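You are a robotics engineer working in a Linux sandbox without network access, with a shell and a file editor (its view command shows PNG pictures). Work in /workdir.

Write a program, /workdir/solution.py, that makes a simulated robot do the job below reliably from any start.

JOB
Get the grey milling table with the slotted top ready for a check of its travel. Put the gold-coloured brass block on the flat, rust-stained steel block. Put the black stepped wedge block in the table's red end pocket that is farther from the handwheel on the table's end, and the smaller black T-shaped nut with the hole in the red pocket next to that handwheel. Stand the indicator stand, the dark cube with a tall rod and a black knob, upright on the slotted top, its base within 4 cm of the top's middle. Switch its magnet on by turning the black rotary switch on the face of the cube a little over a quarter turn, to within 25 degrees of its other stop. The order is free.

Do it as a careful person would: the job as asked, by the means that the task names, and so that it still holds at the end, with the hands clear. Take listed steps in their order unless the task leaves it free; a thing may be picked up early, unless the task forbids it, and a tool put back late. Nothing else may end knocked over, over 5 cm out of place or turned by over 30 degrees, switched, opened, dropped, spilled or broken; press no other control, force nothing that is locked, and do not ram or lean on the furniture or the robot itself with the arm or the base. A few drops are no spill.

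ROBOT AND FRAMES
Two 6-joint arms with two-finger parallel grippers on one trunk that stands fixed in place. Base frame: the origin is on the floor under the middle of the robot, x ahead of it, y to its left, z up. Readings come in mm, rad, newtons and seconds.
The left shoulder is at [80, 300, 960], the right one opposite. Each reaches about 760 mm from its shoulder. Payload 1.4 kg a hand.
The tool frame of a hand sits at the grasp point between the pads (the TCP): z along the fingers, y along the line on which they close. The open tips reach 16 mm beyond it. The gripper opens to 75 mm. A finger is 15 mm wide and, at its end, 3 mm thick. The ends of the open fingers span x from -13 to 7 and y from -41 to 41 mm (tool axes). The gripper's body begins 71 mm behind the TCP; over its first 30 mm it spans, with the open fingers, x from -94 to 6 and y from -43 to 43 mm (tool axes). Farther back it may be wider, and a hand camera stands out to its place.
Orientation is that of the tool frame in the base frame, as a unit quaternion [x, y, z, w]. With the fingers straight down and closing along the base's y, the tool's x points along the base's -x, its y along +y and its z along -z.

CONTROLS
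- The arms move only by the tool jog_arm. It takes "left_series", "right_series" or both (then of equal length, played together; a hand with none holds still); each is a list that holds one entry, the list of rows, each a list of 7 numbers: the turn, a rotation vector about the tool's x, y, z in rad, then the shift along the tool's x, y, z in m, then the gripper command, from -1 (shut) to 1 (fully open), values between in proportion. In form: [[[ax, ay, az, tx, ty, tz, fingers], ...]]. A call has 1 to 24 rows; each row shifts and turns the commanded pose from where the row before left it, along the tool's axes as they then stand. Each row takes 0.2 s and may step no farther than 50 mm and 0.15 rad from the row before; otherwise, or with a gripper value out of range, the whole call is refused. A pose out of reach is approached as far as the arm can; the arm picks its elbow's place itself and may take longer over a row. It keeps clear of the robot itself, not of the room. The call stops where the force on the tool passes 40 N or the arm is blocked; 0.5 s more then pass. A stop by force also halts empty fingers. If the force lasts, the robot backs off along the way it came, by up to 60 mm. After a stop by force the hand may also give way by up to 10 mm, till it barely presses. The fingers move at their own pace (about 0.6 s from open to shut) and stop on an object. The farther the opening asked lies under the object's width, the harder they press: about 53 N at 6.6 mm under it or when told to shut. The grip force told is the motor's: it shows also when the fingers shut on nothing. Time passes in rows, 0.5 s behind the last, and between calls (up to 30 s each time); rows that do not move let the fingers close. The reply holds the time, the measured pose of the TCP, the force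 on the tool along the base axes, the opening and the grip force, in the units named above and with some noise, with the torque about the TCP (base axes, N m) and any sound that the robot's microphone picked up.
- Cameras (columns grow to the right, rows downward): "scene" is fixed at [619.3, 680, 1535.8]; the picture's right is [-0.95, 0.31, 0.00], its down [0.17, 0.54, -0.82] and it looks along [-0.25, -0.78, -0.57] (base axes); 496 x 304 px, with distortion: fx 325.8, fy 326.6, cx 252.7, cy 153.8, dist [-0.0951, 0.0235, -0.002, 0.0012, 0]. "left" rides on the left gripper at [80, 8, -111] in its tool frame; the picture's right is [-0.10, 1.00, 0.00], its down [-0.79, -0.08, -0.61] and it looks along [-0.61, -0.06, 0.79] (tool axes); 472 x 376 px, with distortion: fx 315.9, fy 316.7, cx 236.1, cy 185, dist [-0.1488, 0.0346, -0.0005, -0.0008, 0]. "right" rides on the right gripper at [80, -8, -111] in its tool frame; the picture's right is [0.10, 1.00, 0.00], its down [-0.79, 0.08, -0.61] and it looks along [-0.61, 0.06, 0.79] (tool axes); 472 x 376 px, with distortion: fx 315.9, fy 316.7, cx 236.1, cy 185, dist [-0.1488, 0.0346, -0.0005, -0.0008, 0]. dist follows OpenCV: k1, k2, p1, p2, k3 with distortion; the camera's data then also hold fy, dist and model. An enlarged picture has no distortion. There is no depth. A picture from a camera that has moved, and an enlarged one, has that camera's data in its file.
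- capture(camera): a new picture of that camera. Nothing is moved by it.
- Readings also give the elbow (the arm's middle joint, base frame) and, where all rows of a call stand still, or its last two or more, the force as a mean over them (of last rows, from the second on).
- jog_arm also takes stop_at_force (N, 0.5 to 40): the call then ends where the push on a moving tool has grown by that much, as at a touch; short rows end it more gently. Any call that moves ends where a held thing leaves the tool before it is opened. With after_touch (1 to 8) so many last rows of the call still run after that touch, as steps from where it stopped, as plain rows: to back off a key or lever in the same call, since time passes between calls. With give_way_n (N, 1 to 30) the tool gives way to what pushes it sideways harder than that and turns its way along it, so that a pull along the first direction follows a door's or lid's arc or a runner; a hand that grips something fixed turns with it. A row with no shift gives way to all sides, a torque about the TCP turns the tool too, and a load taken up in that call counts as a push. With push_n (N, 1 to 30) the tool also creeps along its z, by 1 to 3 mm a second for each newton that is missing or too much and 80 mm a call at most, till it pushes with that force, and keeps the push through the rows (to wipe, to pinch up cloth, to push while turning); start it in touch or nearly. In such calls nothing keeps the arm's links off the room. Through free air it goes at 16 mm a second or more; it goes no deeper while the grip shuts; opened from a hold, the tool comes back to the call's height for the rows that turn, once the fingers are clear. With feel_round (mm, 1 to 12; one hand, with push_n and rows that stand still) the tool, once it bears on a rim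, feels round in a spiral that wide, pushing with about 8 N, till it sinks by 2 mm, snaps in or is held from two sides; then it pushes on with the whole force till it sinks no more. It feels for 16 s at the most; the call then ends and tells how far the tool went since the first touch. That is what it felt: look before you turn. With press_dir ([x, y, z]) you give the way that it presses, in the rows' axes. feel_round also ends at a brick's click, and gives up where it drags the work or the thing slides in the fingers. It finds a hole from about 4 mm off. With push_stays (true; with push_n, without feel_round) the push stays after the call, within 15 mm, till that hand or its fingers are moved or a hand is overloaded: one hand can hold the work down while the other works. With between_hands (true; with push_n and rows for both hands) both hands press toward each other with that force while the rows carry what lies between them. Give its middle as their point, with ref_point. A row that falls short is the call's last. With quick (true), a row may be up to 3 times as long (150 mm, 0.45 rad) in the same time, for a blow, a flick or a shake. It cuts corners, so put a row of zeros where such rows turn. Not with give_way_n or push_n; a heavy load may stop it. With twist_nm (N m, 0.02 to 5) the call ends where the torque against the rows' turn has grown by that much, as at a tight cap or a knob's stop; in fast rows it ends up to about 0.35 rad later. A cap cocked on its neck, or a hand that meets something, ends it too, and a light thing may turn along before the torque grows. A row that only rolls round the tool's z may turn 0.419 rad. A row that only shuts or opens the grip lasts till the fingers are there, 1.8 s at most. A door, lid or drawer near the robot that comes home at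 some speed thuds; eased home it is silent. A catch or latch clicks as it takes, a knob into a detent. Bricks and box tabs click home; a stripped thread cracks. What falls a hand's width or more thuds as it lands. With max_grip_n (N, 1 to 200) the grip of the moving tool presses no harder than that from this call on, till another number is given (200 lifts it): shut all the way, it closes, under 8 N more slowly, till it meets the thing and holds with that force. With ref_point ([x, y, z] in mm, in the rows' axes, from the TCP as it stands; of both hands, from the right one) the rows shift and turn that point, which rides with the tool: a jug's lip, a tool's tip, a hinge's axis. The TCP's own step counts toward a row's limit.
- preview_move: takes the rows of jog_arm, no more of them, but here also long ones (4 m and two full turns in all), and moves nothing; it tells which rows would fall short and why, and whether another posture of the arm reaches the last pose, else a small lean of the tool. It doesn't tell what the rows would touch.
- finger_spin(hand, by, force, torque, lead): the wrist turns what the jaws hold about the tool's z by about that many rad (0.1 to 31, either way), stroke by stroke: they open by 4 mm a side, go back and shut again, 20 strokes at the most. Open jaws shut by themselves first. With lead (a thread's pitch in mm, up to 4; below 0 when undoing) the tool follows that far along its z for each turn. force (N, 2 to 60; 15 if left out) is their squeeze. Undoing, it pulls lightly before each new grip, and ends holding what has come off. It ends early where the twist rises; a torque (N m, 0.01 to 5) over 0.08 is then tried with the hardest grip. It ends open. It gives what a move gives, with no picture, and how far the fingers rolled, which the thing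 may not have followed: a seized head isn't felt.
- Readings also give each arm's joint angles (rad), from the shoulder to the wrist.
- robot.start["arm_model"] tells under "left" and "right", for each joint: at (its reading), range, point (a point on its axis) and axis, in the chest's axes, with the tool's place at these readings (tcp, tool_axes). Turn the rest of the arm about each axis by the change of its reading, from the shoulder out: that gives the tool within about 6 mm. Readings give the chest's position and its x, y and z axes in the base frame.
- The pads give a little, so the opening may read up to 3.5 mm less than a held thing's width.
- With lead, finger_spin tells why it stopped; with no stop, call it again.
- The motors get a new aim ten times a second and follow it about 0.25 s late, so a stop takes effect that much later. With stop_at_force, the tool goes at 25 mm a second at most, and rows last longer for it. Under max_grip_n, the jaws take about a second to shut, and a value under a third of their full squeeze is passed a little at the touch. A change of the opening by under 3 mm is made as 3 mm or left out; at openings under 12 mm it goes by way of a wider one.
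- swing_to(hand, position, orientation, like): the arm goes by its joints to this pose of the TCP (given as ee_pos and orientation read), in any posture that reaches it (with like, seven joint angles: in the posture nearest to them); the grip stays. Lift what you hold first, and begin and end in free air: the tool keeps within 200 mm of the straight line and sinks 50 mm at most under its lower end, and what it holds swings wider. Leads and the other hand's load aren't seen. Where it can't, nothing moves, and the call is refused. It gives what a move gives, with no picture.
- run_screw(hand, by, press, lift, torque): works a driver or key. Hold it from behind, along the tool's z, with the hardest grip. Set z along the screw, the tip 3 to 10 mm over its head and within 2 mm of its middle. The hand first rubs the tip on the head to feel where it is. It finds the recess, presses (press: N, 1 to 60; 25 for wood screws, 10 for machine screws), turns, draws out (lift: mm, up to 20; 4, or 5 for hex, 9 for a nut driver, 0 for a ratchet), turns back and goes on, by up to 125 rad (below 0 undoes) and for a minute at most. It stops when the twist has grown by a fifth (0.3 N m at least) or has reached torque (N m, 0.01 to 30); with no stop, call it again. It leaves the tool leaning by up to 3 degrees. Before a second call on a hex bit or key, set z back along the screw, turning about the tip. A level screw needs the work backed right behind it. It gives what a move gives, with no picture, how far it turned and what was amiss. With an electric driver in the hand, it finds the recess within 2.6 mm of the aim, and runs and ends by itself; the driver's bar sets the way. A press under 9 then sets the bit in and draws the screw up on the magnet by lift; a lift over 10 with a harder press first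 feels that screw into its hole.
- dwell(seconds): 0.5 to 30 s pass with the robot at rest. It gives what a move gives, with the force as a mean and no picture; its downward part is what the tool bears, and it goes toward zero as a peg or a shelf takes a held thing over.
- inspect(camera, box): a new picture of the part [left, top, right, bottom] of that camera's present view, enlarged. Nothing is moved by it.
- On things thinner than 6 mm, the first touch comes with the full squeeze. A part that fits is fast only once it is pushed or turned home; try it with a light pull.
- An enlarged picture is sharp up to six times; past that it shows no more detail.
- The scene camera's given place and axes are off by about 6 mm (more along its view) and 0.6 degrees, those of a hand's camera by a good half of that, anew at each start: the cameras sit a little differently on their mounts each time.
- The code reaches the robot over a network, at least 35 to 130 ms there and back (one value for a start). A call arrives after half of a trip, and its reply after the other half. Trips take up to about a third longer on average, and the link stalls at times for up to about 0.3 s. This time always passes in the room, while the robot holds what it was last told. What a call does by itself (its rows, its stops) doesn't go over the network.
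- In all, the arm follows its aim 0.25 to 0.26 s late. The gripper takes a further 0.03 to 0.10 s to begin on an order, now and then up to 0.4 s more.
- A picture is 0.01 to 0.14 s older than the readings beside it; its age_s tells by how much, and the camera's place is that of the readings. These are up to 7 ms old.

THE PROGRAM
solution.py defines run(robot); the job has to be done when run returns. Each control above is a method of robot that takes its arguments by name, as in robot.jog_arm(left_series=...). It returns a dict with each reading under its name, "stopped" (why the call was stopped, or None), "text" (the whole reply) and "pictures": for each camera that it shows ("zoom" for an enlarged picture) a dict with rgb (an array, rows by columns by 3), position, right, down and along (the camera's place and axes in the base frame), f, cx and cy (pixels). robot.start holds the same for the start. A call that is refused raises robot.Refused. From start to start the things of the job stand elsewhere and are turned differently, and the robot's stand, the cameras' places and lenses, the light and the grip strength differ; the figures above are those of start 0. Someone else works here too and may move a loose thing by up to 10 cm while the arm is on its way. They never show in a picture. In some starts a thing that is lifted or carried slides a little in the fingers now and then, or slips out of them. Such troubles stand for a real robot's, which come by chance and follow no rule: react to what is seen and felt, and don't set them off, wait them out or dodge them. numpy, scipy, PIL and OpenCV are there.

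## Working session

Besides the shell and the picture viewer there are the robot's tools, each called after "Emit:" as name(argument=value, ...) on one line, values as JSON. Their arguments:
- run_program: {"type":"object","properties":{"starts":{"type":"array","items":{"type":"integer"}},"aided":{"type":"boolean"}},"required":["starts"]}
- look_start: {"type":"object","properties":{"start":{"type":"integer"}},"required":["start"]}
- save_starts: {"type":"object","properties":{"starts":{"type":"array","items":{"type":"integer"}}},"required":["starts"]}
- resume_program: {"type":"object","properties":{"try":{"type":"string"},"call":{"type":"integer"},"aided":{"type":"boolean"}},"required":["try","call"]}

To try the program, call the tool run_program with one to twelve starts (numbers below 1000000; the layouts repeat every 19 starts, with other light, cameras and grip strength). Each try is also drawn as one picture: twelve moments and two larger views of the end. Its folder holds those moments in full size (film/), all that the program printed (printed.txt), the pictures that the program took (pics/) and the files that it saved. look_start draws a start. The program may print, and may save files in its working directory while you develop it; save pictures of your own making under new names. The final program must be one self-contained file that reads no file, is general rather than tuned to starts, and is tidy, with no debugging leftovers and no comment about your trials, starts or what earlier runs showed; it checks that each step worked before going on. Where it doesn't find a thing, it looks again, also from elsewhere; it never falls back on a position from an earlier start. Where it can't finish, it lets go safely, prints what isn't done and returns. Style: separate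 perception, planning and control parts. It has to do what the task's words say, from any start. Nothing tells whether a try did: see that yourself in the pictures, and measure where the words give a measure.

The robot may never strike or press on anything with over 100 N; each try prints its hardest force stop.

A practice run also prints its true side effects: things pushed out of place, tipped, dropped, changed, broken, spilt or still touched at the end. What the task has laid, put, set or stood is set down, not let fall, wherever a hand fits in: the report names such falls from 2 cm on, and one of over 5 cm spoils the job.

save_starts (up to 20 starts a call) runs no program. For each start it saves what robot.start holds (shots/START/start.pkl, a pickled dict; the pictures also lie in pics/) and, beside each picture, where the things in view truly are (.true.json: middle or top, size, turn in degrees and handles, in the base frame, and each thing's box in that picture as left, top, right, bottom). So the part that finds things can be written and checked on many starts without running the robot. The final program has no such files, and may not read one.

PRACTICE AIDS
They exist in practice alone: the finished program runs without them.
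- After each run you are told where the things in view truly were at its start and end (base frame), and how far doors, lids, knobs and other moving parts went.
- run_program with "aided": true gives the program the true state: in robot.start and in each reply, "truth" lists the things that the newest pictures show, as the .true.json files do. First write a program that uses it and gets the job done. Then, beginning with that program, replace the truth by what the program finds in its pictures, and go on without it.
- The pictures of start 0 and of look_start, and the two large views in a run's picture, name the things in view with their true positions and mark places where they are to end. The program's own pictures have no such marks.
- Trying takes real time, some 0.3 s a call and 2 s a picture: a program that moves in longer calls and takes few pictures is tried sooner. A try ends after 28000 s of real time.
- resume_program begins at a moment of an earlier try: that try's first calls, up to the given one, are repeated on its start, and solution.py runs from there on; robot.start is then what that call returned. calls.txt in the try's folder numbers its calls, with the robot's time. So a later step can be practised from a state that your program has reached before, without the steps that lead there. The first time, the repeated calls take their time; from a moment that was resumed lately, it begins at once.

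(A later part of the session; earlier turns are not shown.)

Emit:
run_program(starts=[587,581,572,573,578,586])

```text
start 587: the program ran to its end; ended at 360 s after 180 calls; force stops 0; side effects: none; picture: runs/040_start587/film.png
truly, at the start (base frame, mm): brass block middle [550.0, -30.0, 990.0], turned -90.0 degrees; steel block middle [480.0, 170.0, 890.0], turned -90.0 degrees; step block middle [550.0, -130.0, 992.0], turned -88.0 degrees; left red pocket top [579.0, 70.0, 961.0], turned -90.0 degrees; T-slot nut middle [550.0, -220.0, 984.0], turned -90.0 degrees; right red pocket top [578.0, -318.0, 961.0], turned -90.0 degrees; magnetic indicator stand middle [600.0, 230.0, 992.0], turned -90.0 degrees; slotted table top top [579.0, -128.0, 977.0], turned -90.0 degrees; magnet switch middle [564.0, 229.0, 906.0], turned to 0.0 degrees (shut 0.0, open 100.0); front handwheel middle [411.0, -114.0, 911.0], turned to -1.4 degrees (shut 0.0, open 360.0); front handwheel grip middle [368.0, -84.0, 898.0], turned to -0.3 degrees (shut 0.0, open 360.0); right wing screw middle [477.0, -166.0, 946.0], turned to 0.0 degrees (shut 0.0, open 180.0); stand arm middle [613.0, 234.0, 985.0], turned to -0.0 degrees (shut 0.0, open 360.0); stand clamp middle [600.0, 230.0, 1012.0], slid to -0.0 (shut -10.0, open 75.0); clamp knob middle [602.0, 201.0, 1012.0], turned to 180.0 degrees (shut 0.0, open 180.0); left wing screw middle [477.0, -75.0, 946.0], turned to 0.0 degrees (shut 0.0, open 180.0)
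truly, at the end (base frame, mm): brass block middle [480.0, 172.0, 912.0], turned -164.0 degrees; steel block middle [480.0, 170.0, 890.0], turned -90.0 degrees; step block middle [532.0, 69.0, 976.0], turned -80.0 degrees; left red pocket top [579.0, 70.0, 961.0], turned -90.0 degrees; T-slot nut middle [582.0, -320.0, 968.0], turned 0.0 degrees; right red pocket top [578.0, -318.0, 961.0], turned -90.0 degrees; magnetic indicator stand middle [560.0, -125.0, 1090.0], turned -130.0 degrees; slotted table top top [579.0, -128.0, 977.0], turned -90.0 degrees; magnet switch middle [533.0, -102.0, 1003.0], turned to 99.5 degrees (shut 0.0, open 100.0); end handwheel middle [578.0, -403.0, 954.0], turned to 0.5 degrees (shut 0.0, open 360.0); end handwheel grip middle [596.0, -447.0, 927.0], turned to -0.0 degrees (shut 0.0, open 360.0); right wing screw middle [477.0, -166.0, 946.0], turned to 0.0 degrees (shut 0.0, open 180.0); front handwheel middle [411.0, -114.0, 911.0], turned to -1.6 degrees (shut 0.0, open 360.0)
truly, parts that move: magnet switch turns from 0 (shut) to 100 (open) degrees: 0 at the start, 0 to 99.5 on the way, 99.5 at the end; front handwheel turns from 0 (shut) to 360 (open) degrees: -1.4 at the start, -1.6 to -1.4 on the way, -1.6 at the end; front handwheel grip turns from 0 (shut) to 360 (open) degrees: -0.3 at the start, -0.3 to -0.3 on the way, -0.3 at the end; right wing screw turns from 0 (shut) to 180 (open) degrees: 0 at the start, 0 to 0 on the way, 0 at the end; stand arm turns from 0 (shut) to 360 (open) degrees: -0 at the start, -0 to 0.1 on the way, 0.1 at the end; stand clamp slides from -10 (shut) to 75 (open) mm: -0 at the start, -0.2 to -0 on the way, -0.2 at the end; clamp knob turns from 0 (shut) to 180 (open) degrees: 180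 at the start, 180 to 180 on the way, 180 at the end; left wing screw turns from 0 (shut) to 180 (open) degrees: 0 at the start, 0 to 0 on the way, 0 at the end

start 581: the program ran to its end; ended at 336 s after 155 calls; force stops 0; side effects: none; picture: runs/040_start581/film.png
truly, at the start (base frame, mm): brass block middle [497.0, -172.0, 990.0], turned 24.0 degrees; steel block middle [430.0, 82.0, 890.0], turned 40.0 degrees; step block middle [550.0, -292.0, 992.0], turned 151.0 degrees; left red pocket top [529.0, -81.0, 961.0], turned -90.0 degrees; T-slot nut middle [463.0, -421.0, 984.0], turned 75.0 degrees; right red pocket top [528.0, -469.0, 961.0], turned -90.0 degrees; magnetic indicator stand middle [507.0, -36.0, 992.0], turned -72.0 degrees; slotted table top top [529.0, -278.0, 977.0], turned -90.0 degrees; front handwheel middle [361.0, -264.0, 911.0], turned to -1.6 degrees (shut 0.0, open 360.0); front handwheel grip middle [318.0, -234.0, 898.0], turned to -1.1 degrees (shut 0.0, open 360.0); left wing screw middle [428.0, -226.0, 946.0], turned to 0.0 degrees (shut 0.0, open 180.0); cross slide table middle [507.0, -270.0, 905.0], turned -90.0 degrees; slotted table middle [529.0, -287.0, 960.0], slid to -0.0 (shut -95.0, open 115.0); end handwheel middle [528.0, -554.0, 954.0], turned to 0.6 degrees (shut 0.0, open 360.0); aluminium block middle [690.0, 345.0, 895.0], turned -90.0 degrees; stand arm middle [519.0, -28.0, 985.0], turned to 0.0 degrees (shut 0.0, open 360.0)
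truly, at the end (base frame, mm): brass block middle [429.0, 86.0, 912.0], turned 41.0 degrees; steel block middle [430.0, 82.0, 890.0], turned 40.0 degrees; step block middle [482.0, -80.0, 976.0], turned 100.0 degrees; left red pocket top [529.0, -81.0, 961.0], turned -90.0 degrees; T-slot nut middle [481.0, -471.0, 968.0], turned 10.0 degrees; right red pocket top [528.0, -469.0, 961.0], turned -90.0 degrees; magnetic indicator stand middle [524.0, -273.0, 1090.0], turned -115.0 degrees; slotted table top top [529.0, -278.0, 977.0], turned -90.0 degrees; magnet switch middle [491.0, -257.0, 1003.0], turned to 99.4 degrees (shut 0.0, open 100.0); right wing screw middle [427.0, -316.0, 946.0], turned to 0.0 degrees (shut 0.0, open 180.0); front handwheel middle [361.0, -264.0, 911.0], turned to -1.7 degrees (shut 0.0, open 360.0); front handwheel grip middle [318.0, -234.0, 898.0], turned to -1.1 degrees (shut 0.0, open 360.0); end handwheel middle [528.0, -554.0, 954.0], turned to 0.7 degrees (shut 0.0, open 360.0); left wing screw middle [428.0, -226.0, 946.0], turned to 0.0 degrees (shut 0.0, open 180.0); clamp knob middle [514.0, -300.0, 1109.0], turned to 180.0 degrees (shut 0.0, open 180.0); slotted table middle [529.0, -287.0, 960.0], slid to -0.0 (shut -95.0, open 115.0)
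truly, parts that move: front handwheel turns from 0 (shut) to 360 (open) degrees: -1.6 at the start, -1.7 to -1.6 on the way, -1.7 at the end; front handwheel grip turns from 0 (shut) to 360 (open) degrees: -1.1 at the start, -1.1 to -1.1 on the way, -1.1 at the end; left wing screw turns from 0 (shut) to 180 (open) degrees: 0 at the start, 0 to 0 on the way, 0 at the end; slotted table slides from -95 (shut) to 115 (open) mm: -0 at the start, -0 to -0 on the way, -0 at the end; end handwheel turns from 0 (shut) to 360 (open) degrees: 0.6 at the start, 0.6 to 0.7 on the way, 0.7 at the end; stand arm turns from 0 (shut) to 360 (open) degrees: 0 at the start, 0 to 0 on the way, -0 at the end; clamp knob turns from 0 (shut) to 180 (open) degrees: 180 at the start, 180 to 180 on the way, 180 at the end; stand clamp slides from -10 (shut) to 75 (open) mm: -0 at the start, -0.2 to -0 on the way, -0.2 at the end
Looking anew: the wedge block is not where it was.

start 572: the program ran to its end; ended at 403 s after 168 calls; force stops 0; side effects: none; picture: runs/040_start572/film.png
truly, at the start (base frame, mm): brass block middle [637.0, -167.0, 990.0], turned -28.0 degrees; steel block middle [453.0, 83.0, 890.0], turned 162.0 degrees; step block middle [551.0, -260.0, 992.0], turned -128.0 degrees; left red pocket top [578.0, -81.0, 961.0], turned -90.0 degrees; T-slot nut middle [549.0, -412.0, 984.0], turned 37.0 degrees; right red pocket top [578.0, -469.0, 961.0], turned -90.0 degrees; magnetic indicator stand middle [582.0, 148.0, 992.0], turned -31.0 degrees; slotted table top top [578.0, -278.0, 977.0], turned -90.0 degrees; magnet switch middle [564.0, 117.0, 906.0], turned to 0.0 degrees (shut 0.0, open 100.0); front handwheel grip middle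 [367.0, -234.0, 898.0], turned to -0.4 degrees (shut 0.0, open 360.0); front handwheel middle [411.0, -264.0, 911.0], turned to -1.6 degrees (shut 0.0, open 360.0); left wing screw middle [477.0, -226.0, 946.0], turned to 0.0 degrees (shut 0.0, open 180.0); right wing screw middle [477.0, -316.0, 946.0], turned to 0.0 degrees (shut 0.0, open 180.0); stand arm middle [586.0, 161.0, 985.0], turned to -0.0 degrees (shut 0.0, open 360.0); cross slide table middle [556.0, -270.0, 905.0], turned -90.0 degrees; stand clamp middle [582.0, 148.0, 1012.0], slid to -0.0 (shut -10.0, open 75.0)
truly, at the end (base frame, mm): brass block middle [453.0, 84.0, 912.0], turned 58.0 degrees; steel block middle [453.0, 83.0, 890.0], turned 162.0 degrees; step block middle [576.0, -81.0, 976.0], turned 179.0 degrees; left red pocket top [578.0, -81.0, 961.0], turned -90.0 degrees; T-slot nut middle [582.0, -470.0, 968.0], turned -1.0 degrees; right red pocket top [578.0, -469.0, 961.0], turned -90.0 degrees; magnetic indicator stand middle [575.0, -277.0, 1090.0], turned -109.0 degrees; slotted table top top [578.0, -278.0, 977.0], turned -90.0 degrees; magnet switch middle [541.0, -265.0, 1003.0], turned to 99.7 degrees (shut 0.0, open 100.0); left wing screw middle [477.0, -226.0, 946.0], turned to 0.0 degrees (shut 0.0, open 180.0); stand clamp middle [575.0, -277.0, 1108.0], slid to -0.6 (shut -10.0, open 75.0); stand arm middle [589.0, -278.0, 1081.0], turned to 0.0 degrees (shut 0.0, open 360.0); clamp knob middle [568.0, -305.0, 1108.0], turned to 180.0 degrees (shut 0.0, open 180.0); slotted table middle [578.0, -287.0, 960.0], slid to -0.0 (shut -95.0, open 115.0); saddle middle [578.0, -270.0, 931.0], slid to -0.0 (shut -25.0, open 75.0); front handwheel middle [411.0, -264.0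, 911.0], turned to -1.8 degrees (shut 0.0, open 360.0)
truly, parts that move: magnet switch turns from 0 (shut) to 100 (open) degrees: 0 at the start, 0 to 99.7 on the way, 99.7 at the end; front handwheel grip turns from 0 (shut) to 360 (open) degrees: -0.4 at the start, -0.4 to -0.4 on the way, -0.4 at the end; front handwheel turns from 0 (shut) to 360 (open) degrees: -1.6 at the start, -1.8 to -1.6 on the way, -1.8 at the end; left wing screw turns from 0 (shut) to 180 (open) degrees: 0 at the start, 0 to 0 on the way, 0 at the end; right wing screw turns from 0 (shut) to 180 (open) degrees: 0 at the start, 0 to 0 on the way, 0 at the end; stand arm turns from 0 (shut) to 360 (open) degrees: -0 at the start, -0 to -0 on the way, 0 at the end; stand clamp slides from -10 (shut) to 75 (open) mm: -0 at the start, -0.6 to -0 on the way, -0.6 at the end; saddle slides from -25 (shut) to 75 (open) mm: -0 at the start, -0 to -0 on the way, -0 at the end

start 573: the program ran to its end; ended at 346 s after 163 calls; force stops 0; side effects: none; picture: runs/040_start573/film.png
truly, at the start (base frame, mm): brass block middle [498.0, 21.0, 990.0], turned 12.0 degrees; steel block middle [429.0, 276.0, 890.0], turned -94.0 degrees; step block middle [504.0, -98.0, 992.0], turned -84.0 degrees; T-slot nut middle [456.0, -206.0, 984.0], turned -23.0 degrees; right red pocket top [528.0, -318.0, 961.0], turned -90.0 degrees; magnetic indicator stand middle [563.0, 152.0, 992.0], turned -146.0 degrees; slotted table top top [528.0, -128.0, 977.0], turned -90.0 degrees; magnet switch middle [543.0, 182.0, 906.0], turned to 0.0 degrees (shut 0.0, open 100.0); right wing screw middle [427.0, -166.0, 946.0], turned to 0.0 degrees (shut 0.0, open 180.0); front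 handwheel middle [361.0, -114.0, 911.0], turned to -2.2 degrees (shut 0.0, open 360.0); front handwheel grip middle [318.0, -84.0, 898.0], turned to -0.3 degrees (shut 0.0, open 360.0); end handwheel middle [528.0, -403.0, 954.0], turned to 0.4 degrees (shut 0.0, open 360.0); left wing screw middle [427.0, -75.0, 946.0], turned to 0.0 degrees (shut 0.0, open 180.0); cross slide table middle [507.0, -120.0, 905.0], turned -90.0 degrees; slotted table middle [528.0, -137.0, 960.0], slid to -0.0 (shut -95.0, open 115.0); saddle middle [528.0, -120.0, 931.0], slid to -0.0 (shut -25.0, open 75.0)
truly, at the end (base frame, mm): brass block middle [429.0, 277.0, 912.0], turned 161.0 degrees; steel block middle [429.0, 276.0, 890.0], turned -94.0 degrees; step block middle [479.0, 70.0, 976.0], turned -9.0 degrees; left red pocket top [529.0, 70.0, 961.0], turned -90.0 degrees; T-slot nut middle [531.0, -322.0, 968.0], turned 0.0 degrees; magnetic indicator stand middle [527.0, -136.0, 1090.0], turned -132.0 degrees; slotted table top top [528.0, -128.0, 977.0], turned -90.0 degrees; magnet switch middle [500.0, -112.0, 1003.0], turned to 99.7 degrees (shut 0.0, open 100.0); end handwheel middle [528.0, -403.0, 954.0], turned to 0.5 degrees (shut 0.0, open 360.0); end handwheel grip middle [546.0, -447.0, 927.0], turned to -0.0 degrees (shut 0.0, open 360.0); right wing screw middle [427.0, -166.0, 946.0], turned to 0.0 degrees (shut 0.0, open 180.0); front handwheel middle [361.0, -114.0, 911.0], turned to -2.3 degrees (shut 0.0, open 360.0)
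truly, parts that move: magnet switch turns from 0 (shut) to 100 (open) degrees: 0 at the start, 0 to 99.7 on the way, 99.7 at the end; right wing screw turns from 0 (shut) to 180 (open) degrees: 0 at the start, 0 to 0 on the way, 0 at the end; front handwheel turns from 0 (shut) to 360 (open) degrees: -2.2 at the start, -2.3 to -2.2 on the way, -2.3 at the end; front handwheel grip turns from 0 (shut) to 360 (open) degrees: -0.3 at the start, -0.3 to -0.3 on the way, -0.3 at the end; end handwheel turns from 0 (shut) to 360 (open) degrees: 0.4 at the start, 0.4 to 0.5 on the way, 0.5 at the end; left wing screw turns from 0 (shut) to 180 (open) degrees: 0 at the start, 0 to 0 on the way, 0 at the end; slotted table slides from -95 (shut) to 115 (open) mm: -0 at the start, -0 to -0 on the way, -0 at the end; saddle slides from -25 (shut) to 75 (open) mm: -0 at the start, -0 to -0 on the way, -0 at the end

start 578: the program ran to its end; ended at 387 s after 186 calls; force stops 0; side effects: none; picture: runs/040_start578/film.png
truly, at the start (base frame, mm): brass block middle [623.0, -43.0, 990.0], turned 115.0 degrees; steel block middle [490.0, 202.0, 890.0], turned -34.0 degrees; step block middle [555.0, -171.0, 992.0], turned -16.0 degrees; left red pocket top [578.0, 20.0, 961.0], turned -90.0 degrees; T-slot nut middle [602.0, -218.0, 984.0], turned 33.0 degrees; right red pocket top [579.0, -368.0, 961.0], turned -90.0 degrees; magnetic indicator stand middle [660.0, 188.0, 992.0], turned -126.0 degrees; slotted table top top [579.0, -178.0, 977.0], turned -90.0 degrees; magnet switch middle [630.0, 209.0, 906.0], turned to 0.0 degrees (shut 0.0, open 100.0); front handwheel middle [411.0, -164.0, 911.0], turned to -2.7 degrees (shut 0.0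, open 360.0); front handwheel grip middle [368.0, -134.0, 898.0], turned to -1.0 degrees (shut 0.0, open 360.0); right wing screw middle [478.0, -216.0, 946.0], turned to 0.0 degrees (shut 0.0, open 180.0); left wing screw middle [477.0, -125.0, 946.0], turned to 0.0 degrees (shut 0.0, open 180.0); cross slide table middle [557.0, -170.0, 905.0], turned -90.0 degrees; slotted table middle [579.0, -187.0, 960.0], slid to -0.0 (shut -95.0, open 115.0); clamp knob middle [645.0, 163.0, 1012.0], turned to 180.0 degrees (shut 0.0, open 180.0)
truly, at the end (base frame, mm): brass block middle [489.0, 205.0, 912.0], turned 147.0 degrees; steel block middle [490.0, 202.0, 890.0], turned -34.0 degrees; step block middle [529.0, 19.0, 976.0], turned 0.0 degrees; left red pocket top [578.0, 20.0, 961.0], turned -90.0 degrees; T-slot nut middle [581.0, -372.0, 968.0], turned 0.0 degrees; right red pocket top [579.0, -368.0, 961.0], turned -90.0 degrees; magnetic indicator stand middle [563.0, -174.0, 1090.0], turned -96.0 degrees; slotted table top top [579.0, -178.0, 977.0], turned -90.0 degrees; magnet switch middle [527.0, -170.0, 1003.0], turned to 99.3 degrees (shut 0.0, open 100.0); end handwheel middle [579.0, -453.0, 954.0], turned to 0.7 degrees (shut 0.0, open 360.0); right wing screw middle [478.0, -216.0, 946.0], turned to 0.0 degrees (shut 0.0, open 180.0); front handwheel middle [411.0, -164.0, 911.0], turned to -2.8 degrees (shut 0.0, open 360.0); end handwheel grip middle [596.0, -497.0, 927.0], turned to 0.4 degrees (shut 0.0, open 360.0); front handwheel grip middle [368.0, -134.0, 898.0], turned to -1.0 degrees (shut 0.0, open 360.0)
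truly, parts that move: magnet switch turns from 0 (shut) to 100 (open) degrees: 0 at the start, 0 to 99.3 on the way, 99.3 at the end; front handwheel turns from 0 (shut) to 360 (open) degrees: -2.7 at the start, -2.8 to -2.7 on the way, -2.8 at the end; front handwheel grip turns from 0 (shut) to 360 (open) degrees: -1 at the start, -1 to -1 on the way, -1 at the end; right wing screw turns from 0 (shut) to 180 (open) degrees: 0 at the start, 0 to 0 on the way, 0 at the end; left wing screw turns from 0 (shut) to 180 (open) degrees: 0 at the start, 0 to 0 on the way, 0 at the end; slotted table slides from -95 (shut) to 115 (open) mm: -0 at the start, -0 to -0 on the way, -0 at the end; clamp knob turns from 0 (shut) to 180 (open) degrees: 180 at the start, 180 to 180 on the way, 180 at the end; end handwheel turns from 0 (shut) to 360 (open) degrees: 0.6 at the start, 0.6 to 0.7 on the way, 0.7 at the end
Looking anew: a move of the left hand failed (stopped in row 5 (left hand): the held thing left the tool; the commanded pose is now the measured one).

start 586: the program ran to its end; ended at 365 s after 182 calls; force stops 0; side effects: none; picture: runs/040_start586/film.png
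truly, at the start (base frame, mm): brass block middle [607.0, 33.0, 990.0], turned 103.0 degrees; steel block middle [490.0, 334.0, 890.0], turned 134.0 degrees; step block middle [550.0, -82.0, 992.0], turned -91.0 degrees; left red pocket top [578.0, 120.0, 961.0], turned -90.0 degrees; T-slot nut middle [510.0, -175.0, 984.0], turned 97.0 degrees; right red pocket top [578.0, -268.0, 961.0], turned -90.0 degrees; magnetic indicator stand middle [669.0, 314.0, 992.0], turned -44.0 degrees; slotted table top top [578.0, -78.0, 977.0], turned -90.0 degrees; magnet switch middle [644.0, 288.0, 906.0], turned to 0.0 degrees (shut 0.0, open 100.0); front handwheel middle [411.0, -64.0, 911.0], turned to -1.4 degrees (shut 0.0, open 360.0); front handwheel grip middle [368.0, -34.0, 898.0], turned to -0.3 degrees (shut 0.0, open 360.0); end handwheel middle [578.0, -353.0, 954.0], turned to 0.5 degrees (shut 0.0, open 360.0); stand arm middle [675.0, 326.0, 985.0], turned to -0.0 degrees (shut 0.0, open 360.0); stand clamp middle [669.0, 314.0, 1012.0], slid to -0.0 (shut -10.0, open 75.0); end handwheel grip middle [596.0, -397.0, 927.0], turned to -0.0 degrees (shut 0.0, open 360.0); clamp knob middle [691.0, 295.0, 1012.0], turned to 180.0 degrees (shut 0.0, open 180.0)
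truly, at the end (base frame, mm): brass block middle [491.0, 336.0, 912.0], turned 30.0 degrees; steel block middle [490.0, 334.0, 890.0], turned 134.0 degrees; step block middle [557.0, 119.0, 976.0], turned -169.0 degrees; left red pocket top [578.0, 120.0, 961.0], turned -90.0 degrees; T-slot nut middle [579.0, -270.0, 968.0], turned 0.0 degrees; right red pocket top [578.0, -268.0, 961.0], turned -90.0 degrees; magnetic indicator stand middle [581.0, -81.0, 1090.0], turned -79.0 degrees; slotted table top top [578.0, -78.0, 977.0], turned -90.0 degrees; end handwheel middle [578.0, -353.0, 954.0], turned to 0.5 degrees (shut 0.0, open 360.0); end handwheel grip middle [596.0, -397.0, 927.0], turned to -0.0 degrees (shut 0.0, open 360.0)
truly, parts that move: magnet switch turns from 0 (shut) to 100 (open) degrees: 0 at the start, 0 to 99.5 on the way, 99.5 at the end; front handwheel turns from 0 (shut) to 360 (open) degrees: -1.4 at the start, -1.5 to -1.4 on the way, -1.5 at the end; front handwheel grip turns from 0 (shut) to 360 (open) degrees: -0.3 at the start, -0.3 to -0.3 on the way, -0.3 at the end; end handwheel turns from 0 (shut) to 360 (open) degrees: 0.5 at the start, 0.5 to 0.5 on the way, 0.5 at the end; stand arm turns from 0 (shut) to 360 (open) degrees: -0 at the start, -0 to 0.1 on the way, 0.1 at the end; stand clamp slides from -10 (shut) to 75 (open) mm: -0 at the start, -0.2 to -0 on the way, -0.2 at the end; end handwheel grip turns from 0 (shut) to 360 (open) degrees: -0 at the start, -0 to -0 on the way, -0 at the end; clamp knob turns from 0 (shut) to 180 (open) degrees: 180 at the start, 180 to 180 on the way, 180 at the end
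```

Emit:
run_program(starts=[570,571,574,575,579,584])

```text
start 570: the program ran to its end; ended at 362 s after 177 calls; force stops 0; side effects: none; picture: runs/041_start570/film.png
truly, at the start (base frame, mm): brass block middle [500.0, -30.0, 990.0], turned -90.0 degrees; steel block middle [430.0, 170.0, 890.0], turned -90.0 degrees; step block middle [500.0, -130.0, 992.0], turned -88.0 degrees; left red pocket top [529.0, 70.0, 961.0], turned -90.0 degrees; T-slot nut middle [500.0, -220.0, 984.0], turned -90.0 degrees; right red pocket top [528.0, -318.0, 961.0], turned -90.0 degrees; magnetic indicator stand middle [550.0, 230.0, 992.0], turned -90.0 degrees; slotted table top top [529.0, -128.0, 977.0], turned -90.0 degrees; magnet switch middle [514.0, 229.0, 906.0], turned to 0.0 degrees (shut 0.0, open 100.0); right wing screw middle [427.0, -166.0, 946.0], turned to 0.0 degrees (shut 0.0, open 180.0); front handwheel middle [361.0, -114.0, 911.0], turned to -1.4 degrees (shut 0.0, open 360.0); front handwheel grip middle [318.0, -84.0, 898.0], turned to -0.3 degrees (shut 0.0, open 360.0); end handwheel middle [528.0, -403.0, 954.0], turned to 0.4 degrees (shut 0.0, open 360.0); left wing screw middle [427.0, -75.0, 946.0], turned to 0.0 degrees (shut 0.0, open 180.0); cross slide table middle [507.0, -120.0, 905.0], turned -90.0 degrees; stand arm middle [563.0, 234.0, 985.0], turned to -0.0 degrees (shut 0.0, open 360.0)
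truly, at the end (base frame, mm): brass block middle [429.0, 168.0, 912.0], turned -178.0 degrees; steel block middle [430.0, 170.0, 890.0], turned -90.0 degrees; step block middle [479.0, 69.0, 976.0], turned -10.0 degrees; left red pocket top [529.0, 70.0, 961.0], turned -90.0 degrees; T-slot nut middle [531.0, -321.0, 968.0], turned 179.0 degrees; right red pocket top [528.0, -318.0, 961.0], turned -90.0 degrees; magnetic indicator stand middle [533.0, -130.0, 1090.0], turned -130.0 degrees; slotted table top top [529.0, -128.0, 977.0], turned -90.0 degrees; magnet switch middle [506.0, -107.0, 1003.0], turned to 99.7 degrees (shut 0.0, open 100.0); end handwheel middle [528.0, -403.0, 954.0], turned to 0.5 degrees (shut 0.0, open 360.0); end handwheel grip middle [546.0, -447.0, 927.0], turned to -0.0 degrees (shut 0.0, open 360.0); right wing screw middle [427.0, -166.0, 946.0], turned to 0.0 degrees (shut 0.0, open 180.0); front handwheel middle [361.0, -114.0, 911.0], turned to -1.6 degrees (shut 0.0, open 360.0)
truly, parts that move: magnet switch turns from 0 (shut) to 100 (open) degrees: 0 at the start, 0 to 99.7 on the way, 99.7 at the end; right wing screw turns from 0 (shut) to 180 (open) degrees: 0 at the start, 0 to 0 on the way, 0 at the end; front handwheel turns from 0 (shut) to 360 (open) degrees: -1.4 at the start, -1.6 to -1.4 on the way, -1.6 at the end; front handwheel grip turns from 0 (shut) to 360 (open) degrees: -0.3 at the start, -0.3 to -0.3 on the way, -0.3 at the end; end handwheel turns from 0 (shut) to 360 (open) degrees: 0.4 at the start, 0.4 to 0.5 on the way, 0.5 at the end; left wing screw turns from 0 (shut) to 180 (open) degrees: 0 at the start, 0 to 0 on the way, 0 at the end; stand arm turns from 0 (shut) to 360 (open) degrees: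 -0 at the start, -0 to -0 on the way, 0 at the end; slotted table slides from -95 (shut) to 115 (open) mm: -0 at the start, -0 to -0 on the way, -0 at the end

start 571: the program ran to its end; ended at 343 s after 178 calls; force stops 0; side effects: none; picture: runs/041_start571/film.png
truly, at the start (base frame, mm): brass block middle [550.0, 20.0, 990.0], turned -90.0 degrees; steel block middle [480.0, 220.0, 890.0], turned -90.0 degrees; step block middle [550.0, -80.0, 992.0], turned -88.0 degrees; left red pocket top [579.0, 120.0, 961.0], turned -90.0 degrees; T-slot nut middle [550.0, -170.0, 984.0], turned -90.0 degrees; right red pocket top [578.0, -268.0, 961.0], turned -90.0 degrees; magnetic indicator stand middle [600.0, 280.0, 992.0], turned -90.0 degrees; slotted table top top [579.0, -78.0, 977.0], turned -90.0 degrees; magnet switch middle [564.0, 279.0, 906.0], turned to 0.0 degrees (shut 0.0, open 100.0); stand arm middle [613.0, 284.0, 985.0], turned to -0.0 degrees (shut 0.0, open 360.0); clamp knob middle [602.0, 251.0, 1012.0], turned to 180.0 degrees (shut 0.0, open 180.0); right wing screw middle [477.0, -116.0, 946.0], turned to 0.0 degrees (shut 0.0, open 180.0); front handwheel middle [411.0, -64.0, 911.0], turned to -1.4 degrees (shut 0.0, open 360.0); front handwheel grip middle [368.0, -34.0, 898.0], turned to -0.3 degrees (shut 0.0, open 360.0); end handwheel middle [578.0, -353.0, 954.0], turned to 0.4 degrees (shut 0.0, open 360.0); end handwheel grip middle [596.0, -397.0, 927.0], turned to -0.0 degrees (shut 0.0, open 360.0)
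truly, at the end (base frame, mm): brass block middle [480.0, 219.0, 912.0], turned -164.0 degrees; steel block middle [480.0, 220.0, 890.0], turned -90.0 degrees; step block middle [579.0, 118.0, 976.0], turned -159.0 degrees; left red pocket top [579.0, 120.0, 961.0], turned -90.0 degrees; T-slot nut middle [579.0, -269.0, 968.0], turned 180.0 degrees; right red pocket top [578.0, -268.0, 961.0], turned -90.0 degrees; magnetic indicator stand middle [583.0, -81.0, 1090.0], turned -129.0 degrees; slotted table top top [579.0, -78.0, 977.0], turned -90.0 degrees; magnet switch middle [555.0, -58.0, 1003.0], turned to 99.8 degrees (shut 0.0, open 100.0); end handwheel middle [578.0, -353.0, 954.0], turned to 0.5 degrees (shut 0.0, open 360.0); end handwheel grip middle [596.0, -397.0, 927.0], turned to -0.0 degrees (shut 0.0, open 360.0)
truly, parts that move: magnet switch turns from 0 (shut) to 100 (open) degrees: 0 at the start, 0 to 99.8 on the way, 99.8 at the end; stand arm turns from 0 (shut) to 360 (open) degrees: -0 at the start, -0 to -0 on the way, -0 at the end; clamp knob turns from 0 (shut) to 180 (open) degrees: 180 at the start, 180 to 180 on the way, 180 at the end; right wing screw turns from 0 (shut) to 180 (open) degrees: 0 at the start, 0 to 0 on the way, 0 at the end; front handwheel turns from 0 (shut) to 360 (open) degrees: -1.4 at the start, -1.5 to -1.4 on the way, -1.5 at the end; front handwheel grip turns from 0 (shut) to 360 (open) degrees: -0.3 at the start, -0.3 to -0.3 on the way, -0.3 at the end; end handwheel turns from 0 (shut) to 360 (open) degrees: 0.4 at the start, 0.4 to 0.5 on the way, 0.5 at the end; end handwheel grip turns from 0 (shut) to 360 (open) degrees: -0 at the start, -0 to -0 on the way, -0 at the end

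start 574: the program ran to its end; ended at 261 s after 136 calls; force stops 0; side effects: none; picture: runs/041_start574/film.png
truly, at the start (base frame, mm): brass block middle [430.0, -104.0, 990.0], turned 86.0 degrees; steel block middle [351.0, 53.0, 890.0], turned -6.0 degrees; step block middle [506.0, -203.0, 992.0], turned 120.0 degrees; left red pocket top [479.0, -31.0, 961.0], turned -90.0 degrees; T-slot nut middle [546.0, -299.0, 984.0], turned 143.0 degrees; right red pocket top [478.0, -419.0, 961.0], turned -90.0 degrees; magnetic indicator stand middle [453.0, 121.0, 992.0], turned -102.0 degrees; slotted table top top [478.0, -228.0, 977.0], turned -90.0 degrees; magnet switch middle [418.0, 128.0, 906.0], turned to 0.0 degrees (shut 0.0, open 100.0); stand clamp middle [453.0, 121.0, 1012.0], slid to -0.0 (shut -10.0, open 75.0); stand arm middle [467.0, 122.0, 985.0], turned to -0.0 degrees (shut 0.0, open 360.0); right wing screw middle [377.0, -266.0, 946.0], turned to -0.0 degrees (shut 0.0, open 180.0); clamp knob middle [449.0, 92.0, 1012.0], turned to 180.0 degrees (shut 0.0, open 180.0); end handwheel middle [478.0, -503.0, 954.0], turned to 0.6 degrees (shut 0.0, open 360.0); front handwheel middle [311.0, -214.0, 911.0], turned to -2.1 degrees (shut 0.0, open 360.0); end handwheel grip middle [496.0, -547.0, 927.0], turned to 0.1 degrees (shut 0.0, open 360.0)
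truly, at the end (base frame, mm): brass block middle [353.0, 54.0, 912.0], turned 99.0 degrees; steel block middle [351.0, 53.0, 890.0], turned -6.0 degrees; step block middle [478.0, -31.0, 976.0], turned 170.0 degrees; left red pocket top [479.0, -31.0, 961.0], turned -90.0 degrees; T-slot nut middle [481.0, -423.0, 968.0], turned 180.0 degrees; right red pocket top [478.0, -419.0, 961.0], turned -90.0 degrees; magnetic indicator stand middle [485.0, -237.0, 1090.0], turned -94.0 degrees; magnet switch middle [449.0, -234.0, 1003.0], turned to 99.4 degrees (shut 0.0, open 100.0); right wing screw middle [377.0, -266.0, 946.0], turned to 0.0 degrees (shut 0.0, open 180.0); end handwheel middle [478.0, -503.0, 954.0], turned to 0.6 degrees (shut 0.0, open 360.0); front handwheel middle [311.0, -214.0, 911.0], turned to -2.2 degrees (shut 0.0, open 360.0); end handwheel grip middle [496.0, -547.0, 927.0], turned to 0.1 degrees (shut 0.0, open 360.0); front handwheel grip middle [268.0, -184.0, 898.0], turned to -0.1 degrees (shut 0.0, open 360.0); left wing screw middle [377.0, -176.0, 946.0], turned to 0.0 degrees (shut 0.0, open 180.0); clamp knob middle [485.0, -266.0, 1109.0], turned to 180.0 degrees (shut 0.0, open 180.0); slotted table middle [478.0, -237.0, 960.0], slid to -0.0 (shut -95.0, open 115.0)
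truly, parts that move: magnet switch turns from 0 (shut) to 100 (open) degrees: 0 at the start, 0 to 99.4 on the way, 99.4 at the end; stand clamp slides from -10 (shut) to 75 (open) mm: -0 at the start, -0.2 to -0 on the way, -0.2 at the end; stand arm turns from 0 (shut) to 360 (open) degrees: -0 at the start, -0.1 to -0 on the way, -0.1 at the end; right wing screw turns from 0 (shut) to 180 (open) degrees: -0 at the start, -0 to -0 on the way, 0 at the end; clamp knob turns from 0 (shut) to 180 (open) degrees: 180 at the start, 180 to 180 on the way, 180 at the end; end handwheel turns from 0 (shut) to 360 (open) degrees: 0.6 at the start, 0.6 to 0.6 on the way, 0.6 at the end; front handwheel turns from 0 (shut) to 360 (open) degrees: -2.1 at the start, -2.2 to -2.1 on the way, -2.2 at the end; end handwheel grip turns from 0 (shut) to 360 (open) degrees: 0.1 at the start, 0.1 to 0.1 on the way, 0.1 at the end

start 575: the program ran to its end; ended at 367 s after 184 calls; force stops 0; side effects: none; picture: runs/041_start575/film.png
truly, at the start (base frame, mm): brass block middle [600.0, 1.0, 990.0], turned 151.0 degrees; steel block middle [468.0, 202.0, 890.0], turned 175.0 degrees; step block middle [606.0, -105.0, 992.0], turned 20.0 degrees; left red pocket top [579.0, 119.0, 961.0], turned -90.0 degrees; T-slot nut middle [503.0, -192.0, 984.0], turned 108.0 degrees; right red pocket top [579.0, -269.0, 961.0], turned -90.0 degrees; magnetic indicator stand middle [523.0, 300.0, 992.0], turned -85.0 degrees; slotted table top top [579.0, -78.0, 977.0], turned -90.0 degrees; stand arm middle [536.0, 305.0, 985.0], turned to -0.0 degrees (shut 0.0, open 360.0); stand clamp middle [523.0, 300.0, 1012.0], slid to -0.0 (shut -10.0, open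 75.0); clamp knob middle [527.0, 271.0, 1012.0], turned to 180.0 degrees (shut 0.0, open 180.0); right wing screw middle [478.0, -116.0, 946.0], turned to 0.0 degrees (shut 0.0, open 180.0); front handwheel middle [412.0, -64.0, 911.0], turned to -2.5 degrees (shut 0.0, open 360.0); front handwheel grip middle [368.0, -34.0, 898.0], turned to -1.2 degrees (shut 0.0, open 360.0); end handwheel middle [579.0, -353.0, 954.0], turned to 0.6 degrees (shut 0.0, open 360.0); left wing screw middle [478.0, -26.0, 946.0], turned to 0.0 degrees (shut 0.0, open 180.0)
truly, at the end (base frame, mm): brass block middle [471.0, 203.0, 912.0], turned 175.0 degrees; steel block middle [468.0, 202.0, 890.0], turned 175.0 degrees; step block middle [527.0, 117.0, 976.0], turned 0.0 degrees; left red pocket top [579.0, 119.0, 961.0], turned -90.0 degrees; T-slot nut middle [580.0, -269.0, 968.0], turned 0.0 degrees; right red pocket top [579.0, -269.0, 961.0], turned -90.0 degrees; magnetic indicator stand middle [583.0, -76.0, 1090.0], turned -121.0 degrees; slotted table top top [579.0, -78.0, 977.0], turned -90.0 degrees; magnet switch middle [552.0, -57.0, 1003.0], turned to 99.8 degrees (shut 0.0, open 100.0); end handwheel middle [579.0, -353.0, 954.0], turned to 0.7 degrees (shut 0.0, open 360.0); end handwheel grip middle [597.0, -397.0, 927.0], turned to 0.4 degrees (shut 0.0, open 360.0)
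truly, parts that move: stand arm turns from 0 (shut) to 360 (open) degrees: -0 at the start, -0 to -0 on the way, 0 at the end; stand clamp slides from -10 (shut) to 75 (open) mm: -0 at the start, -0.3 to -0 on the way, -0.3 at the end; clamp knob turns from 0 (shut) to 180 (open) degrees: 180 at the start, 180 to 180 on the way, 180 at the end; right wing screw turns from 0 (shut) to 180 (open) degrees: 0 at the start, 0 to 0 on the way, 0 at the end; front handwheel turns from 0 (shut) to 360 (open) degrees: -2.5 at the start, -2.6 to -2.5 on the way, -2.6 at the end; front handwheel grip turns from 0 (shut) to 360 (open) degrees: -1.2 at the start, -1.2 to -1.2 on the way, -1.2 at the end; end handwheel turns from 0 (shut) to 360 (open) degrees: 0.6 at the start, 0.6 to 0.7 on the way, 0.7 at the end; left wing screw turns from 0 (shut) to 180 (open) degrees: 0 at the start, 0 to 0 on the way, 0 at the end

start 579: the program ran to its end; ended at 367 s after 176 calls; force stops 0; side effects: none; picture: runs/041_start579/film.png
truly, at the start (base frame, mm): brass block middle [602.0, -39.0, 990.0], turned 65.0 degrees; steel block middle [454.0, 108.0, 890.0], turned -83.0 degrees; step block middle [603.0, -241.0, 992.0], turned -108.0 degrees; left red pocket top [578.0, 19.0, 961.0], turned -90.0 degrees; T-slot nut middle [600.0, -318.0, 984.0], turned 17.0 degrees; right red pocket top [578.0, -369.0, 961.0], turned -90.0 degrees; magnetic indicator stand middle [614.0, 164.0, 992.0], turned 39.0 degrees; slotted table top top [578.0, -178.0, 977.0], turned -90.0 degrees; magnet switch middle [637.0, 136.0, 906.0], turned to 0.0 degrees (shut 0.0, open 100.0); front handwheel middle [411.0, -164.0, 911.0], turned to -1.6 degrees (shut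 0.0, open 360.0); front handwheel grip middle [367.0, -134.0, 898.0], turned to -0.4 degrees (shut 0.0, open 360.0); stand arm middle [603.0, 172.0, 985.0], turned to -0.0 degrees (shut 0.0, open 360.0); stand clamp middle [614.0, 164.0, 1012.0], slid to -0.0 (shut -10.0, open 75.0); cross slide table middle [556.0, -170.0, 905.0], turned -90.0 degrees; clamp knob middle [635.0, 184.0, 1012.0], turned to 180.0 degrees (shut 0.0, open 180.0); slotted table middle [578.0, -187.0, 960.0], slid to -0.0 (shut -95.0, open 115.0)
truly, at the end (base frame, mm): brass block middle [454.0, 107.0, 912.0], turned 23.0 degrees; steel block middle [454.0, 108.0, 890.0], turned -83.0 degrees; step block middle [530.0, 19.0, 976.0], turned -20.0 degrees; left red pocket top [578.0, 19.0, 961.0], turned -90.0 degrees; T-slot nut middle [579.0, -371.0, 968.0], turned 0.0 degrees; right red pocket top [578.0, -369.0, 961.0], turned -90.0 degrees; magnetic indicator stand middle [578.0, -176.0, 1090.0], turned -70.0 degrees; slotted table top top [578.0, -178.0, 977.0], turned -90.0 degrees; end handwheel middle [578.0, -453.0, 954.0], turned to 0.8 degrees (shut 0.0, open 360.0); front handwheel middle [411.0, -164.0, 911.0], turned to -1.8 degrees (shut 0.0, open 360.0); front handwheel grip middle [367.0, -134.0, 898.0], turned to -0.4 degrees (shut 0.0, open 360.0); end handwheel grip middle [596.0, -497.0, 927.0], turned to 0.1 degrees (shut 0.0, open 360.0)
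truly, parts that move: magnet switch turns from 0 (shut) to 100 (open) degrees: 0 at the start, 0 to 99.5 on the way, 99.5 at the end; front handwheel turns from 0 (shut) to 360 (open) degrees: -1.6 at the start, -1.8 to -1.6 on the way, -1.8 at the end; front handwheel grip turns from 0 (shut) to 360 (open) degrees: -0.4 at the start, -0.4 to -0.4 on the way, -0.4 at the end; stand arm turns from 0 (shut) to 360 (open) degrees: -0 at the start, -0.3 to -0 on the way, -0.3 at the end; stand clamp slides from -10 (shut) to 75 (open) mm: -0 at the start, -0.3 to -0 on the way, -0.3 at the end; clamp knob turns from 0 (shut) to 180 (open) degrees: 180 at the start, 180 to 180 on the way, 180 at the end; slotted table slides from -95 (shut) to 115 (open) mm: -0 at the start, -0 to -0 on the way, -0 at the end; saddle slides from -25 (shut) to 75 (open) mm: -0 at the start, -0 to -0 on the way, -0 at the end

start 584: the program ran to its end; ended at 384 s after 193 calls; force stops 0; side effects: none; picture: runs/041_start584/film.png
truly, at the start (base frame, mm): brass block middle [571.0, -67.0, 990.0], turned -91.0 degrees; steel block middle [458.0, 107.0, 890.0], turned -102.0 degrees; step block middle [549.0, -219.0, 992.0], turned 171.0 degrees; left red pocket top [579.0, -31.0, 961.0], turned -90.0 degrees; T-slot nut middle [507.0, -274.0, 984.0], turned -37.0 degrees; right red pocket top [578.0, -419.0, 961.0], turned -90.0 degrees; magnetic indicator stand middle [685.0, 131.0, 992.0], turned 108.0 degrees; slotted table top top [578.0, -228.0, 977.0], turned -90.0 degrees; magnet switch middle [719.0, 143.0, 906.0], turned to 0.0 degrees (shut 0.0, open 100.0); front handwheel grip middle [368.0, -184.0, 898.0], turned to -1.2 degrees (shut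 0.0, open 360.0); front handwheel middle [411.0, -214.0, 911.0], turned to -2.5 degrees (shut 0.0, open 360.0); cross slide table middle [557.0, -220.0, 905.0], turned -90.0 degrees; saddle middle [578.0, -220.0, 931.0], slid to -0.0 (shut -25.0, open 75.0); slotted table middle [578.0, -237.0, 960.0], slid to -0.0 (shut -95.0, open 115.0); clamp knob middle [674.0, 158.0, 1012.0], turned to 180.0 degrees (shut 0.0, open 180.0); stand arm middle [674.0, 123.0, 985.0], turned to -0.0 degrees (shut 0.0, open 360.0)
truly, at the end (base frame, mm): brass block middle [458.0, 107.0, 912.0], turned -27.0 degrees; steel block middle [458.0, 107.0, 890.0], turned -102.0 degrees; step block middle [555.0, -32.0, 976.0], turned 180.0 degrees; left red pocket top [579.0, -31.0, 961.0], turned -90.0 degrees; T-slot nut middle [580.0, -421.0, 968.0], turned 0.0 degrees; right red pocket top [578.0, -419.0, 961.0], turned -90.0 degrees; magnetic indicator stand middle [573.0, -227.0, 1090.0], turned -71.0 degrees; slotted table top top [578.0, -228.0, 977.0], turned -90.0 degrees; front handwheel middle [411.0, -214.0, 911.0], turned to -2.6 degrees (shut 0.0, open 360.0); front handwheel grip middle [368.0, -184.0, 898.0], turned to -1.2 degrees (shut 0.0, open 360.0); end handwheel middle [578.0, -503.0, 954.0], turned to 0.6 degrees (shut 0.0, open 360.0); end handwheel grip middle [596.0, -547.0, 927.0], turned to 0.5 degrees (shut 0.0, open 360.0)
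truly, parts that move: magnet switch turns from 0 (shut) to 100 (open) degrees: 0 at the start, 0 to 99.8 on the way, 99.8 at the end; front handwheel grip turns from 0 (shut) to 360 (open) degrees: -1.2 at the start, -1.2 to -1.2 on the way, -1.2 at the end; front handwheel turns from 0 (shut) to 360 (open) degrees: -2.5 at the start, -2.6 to -2.5 on the way, -2.6 at the end; saddle slides from -25 (shut) to 75 (open) mm: -0 at the start, -0 to -0 on the way, -0 at the end; slotted table slides from -95 (shut) to 115 (open) mm: -0 at the start, -0 to -0 on the way, -0 at the end; clamp knob turns from 0 (shut) to 180 (open) degrees: 180 at the start, 180 to 180 on the way, 180 at the end; stand arm turns from 0 (shut) to 360 (open) degrees: -0 at the start, -0 to -0 on the way, 0 at the end; end handwheel turns from 0 (shut) to 360 (open) degrees: 0.6 at the start, 0.6 to 0.6 on the way, 0.6 at the end
Looking anew: the indicator stand cannot be carried there in one move.
```

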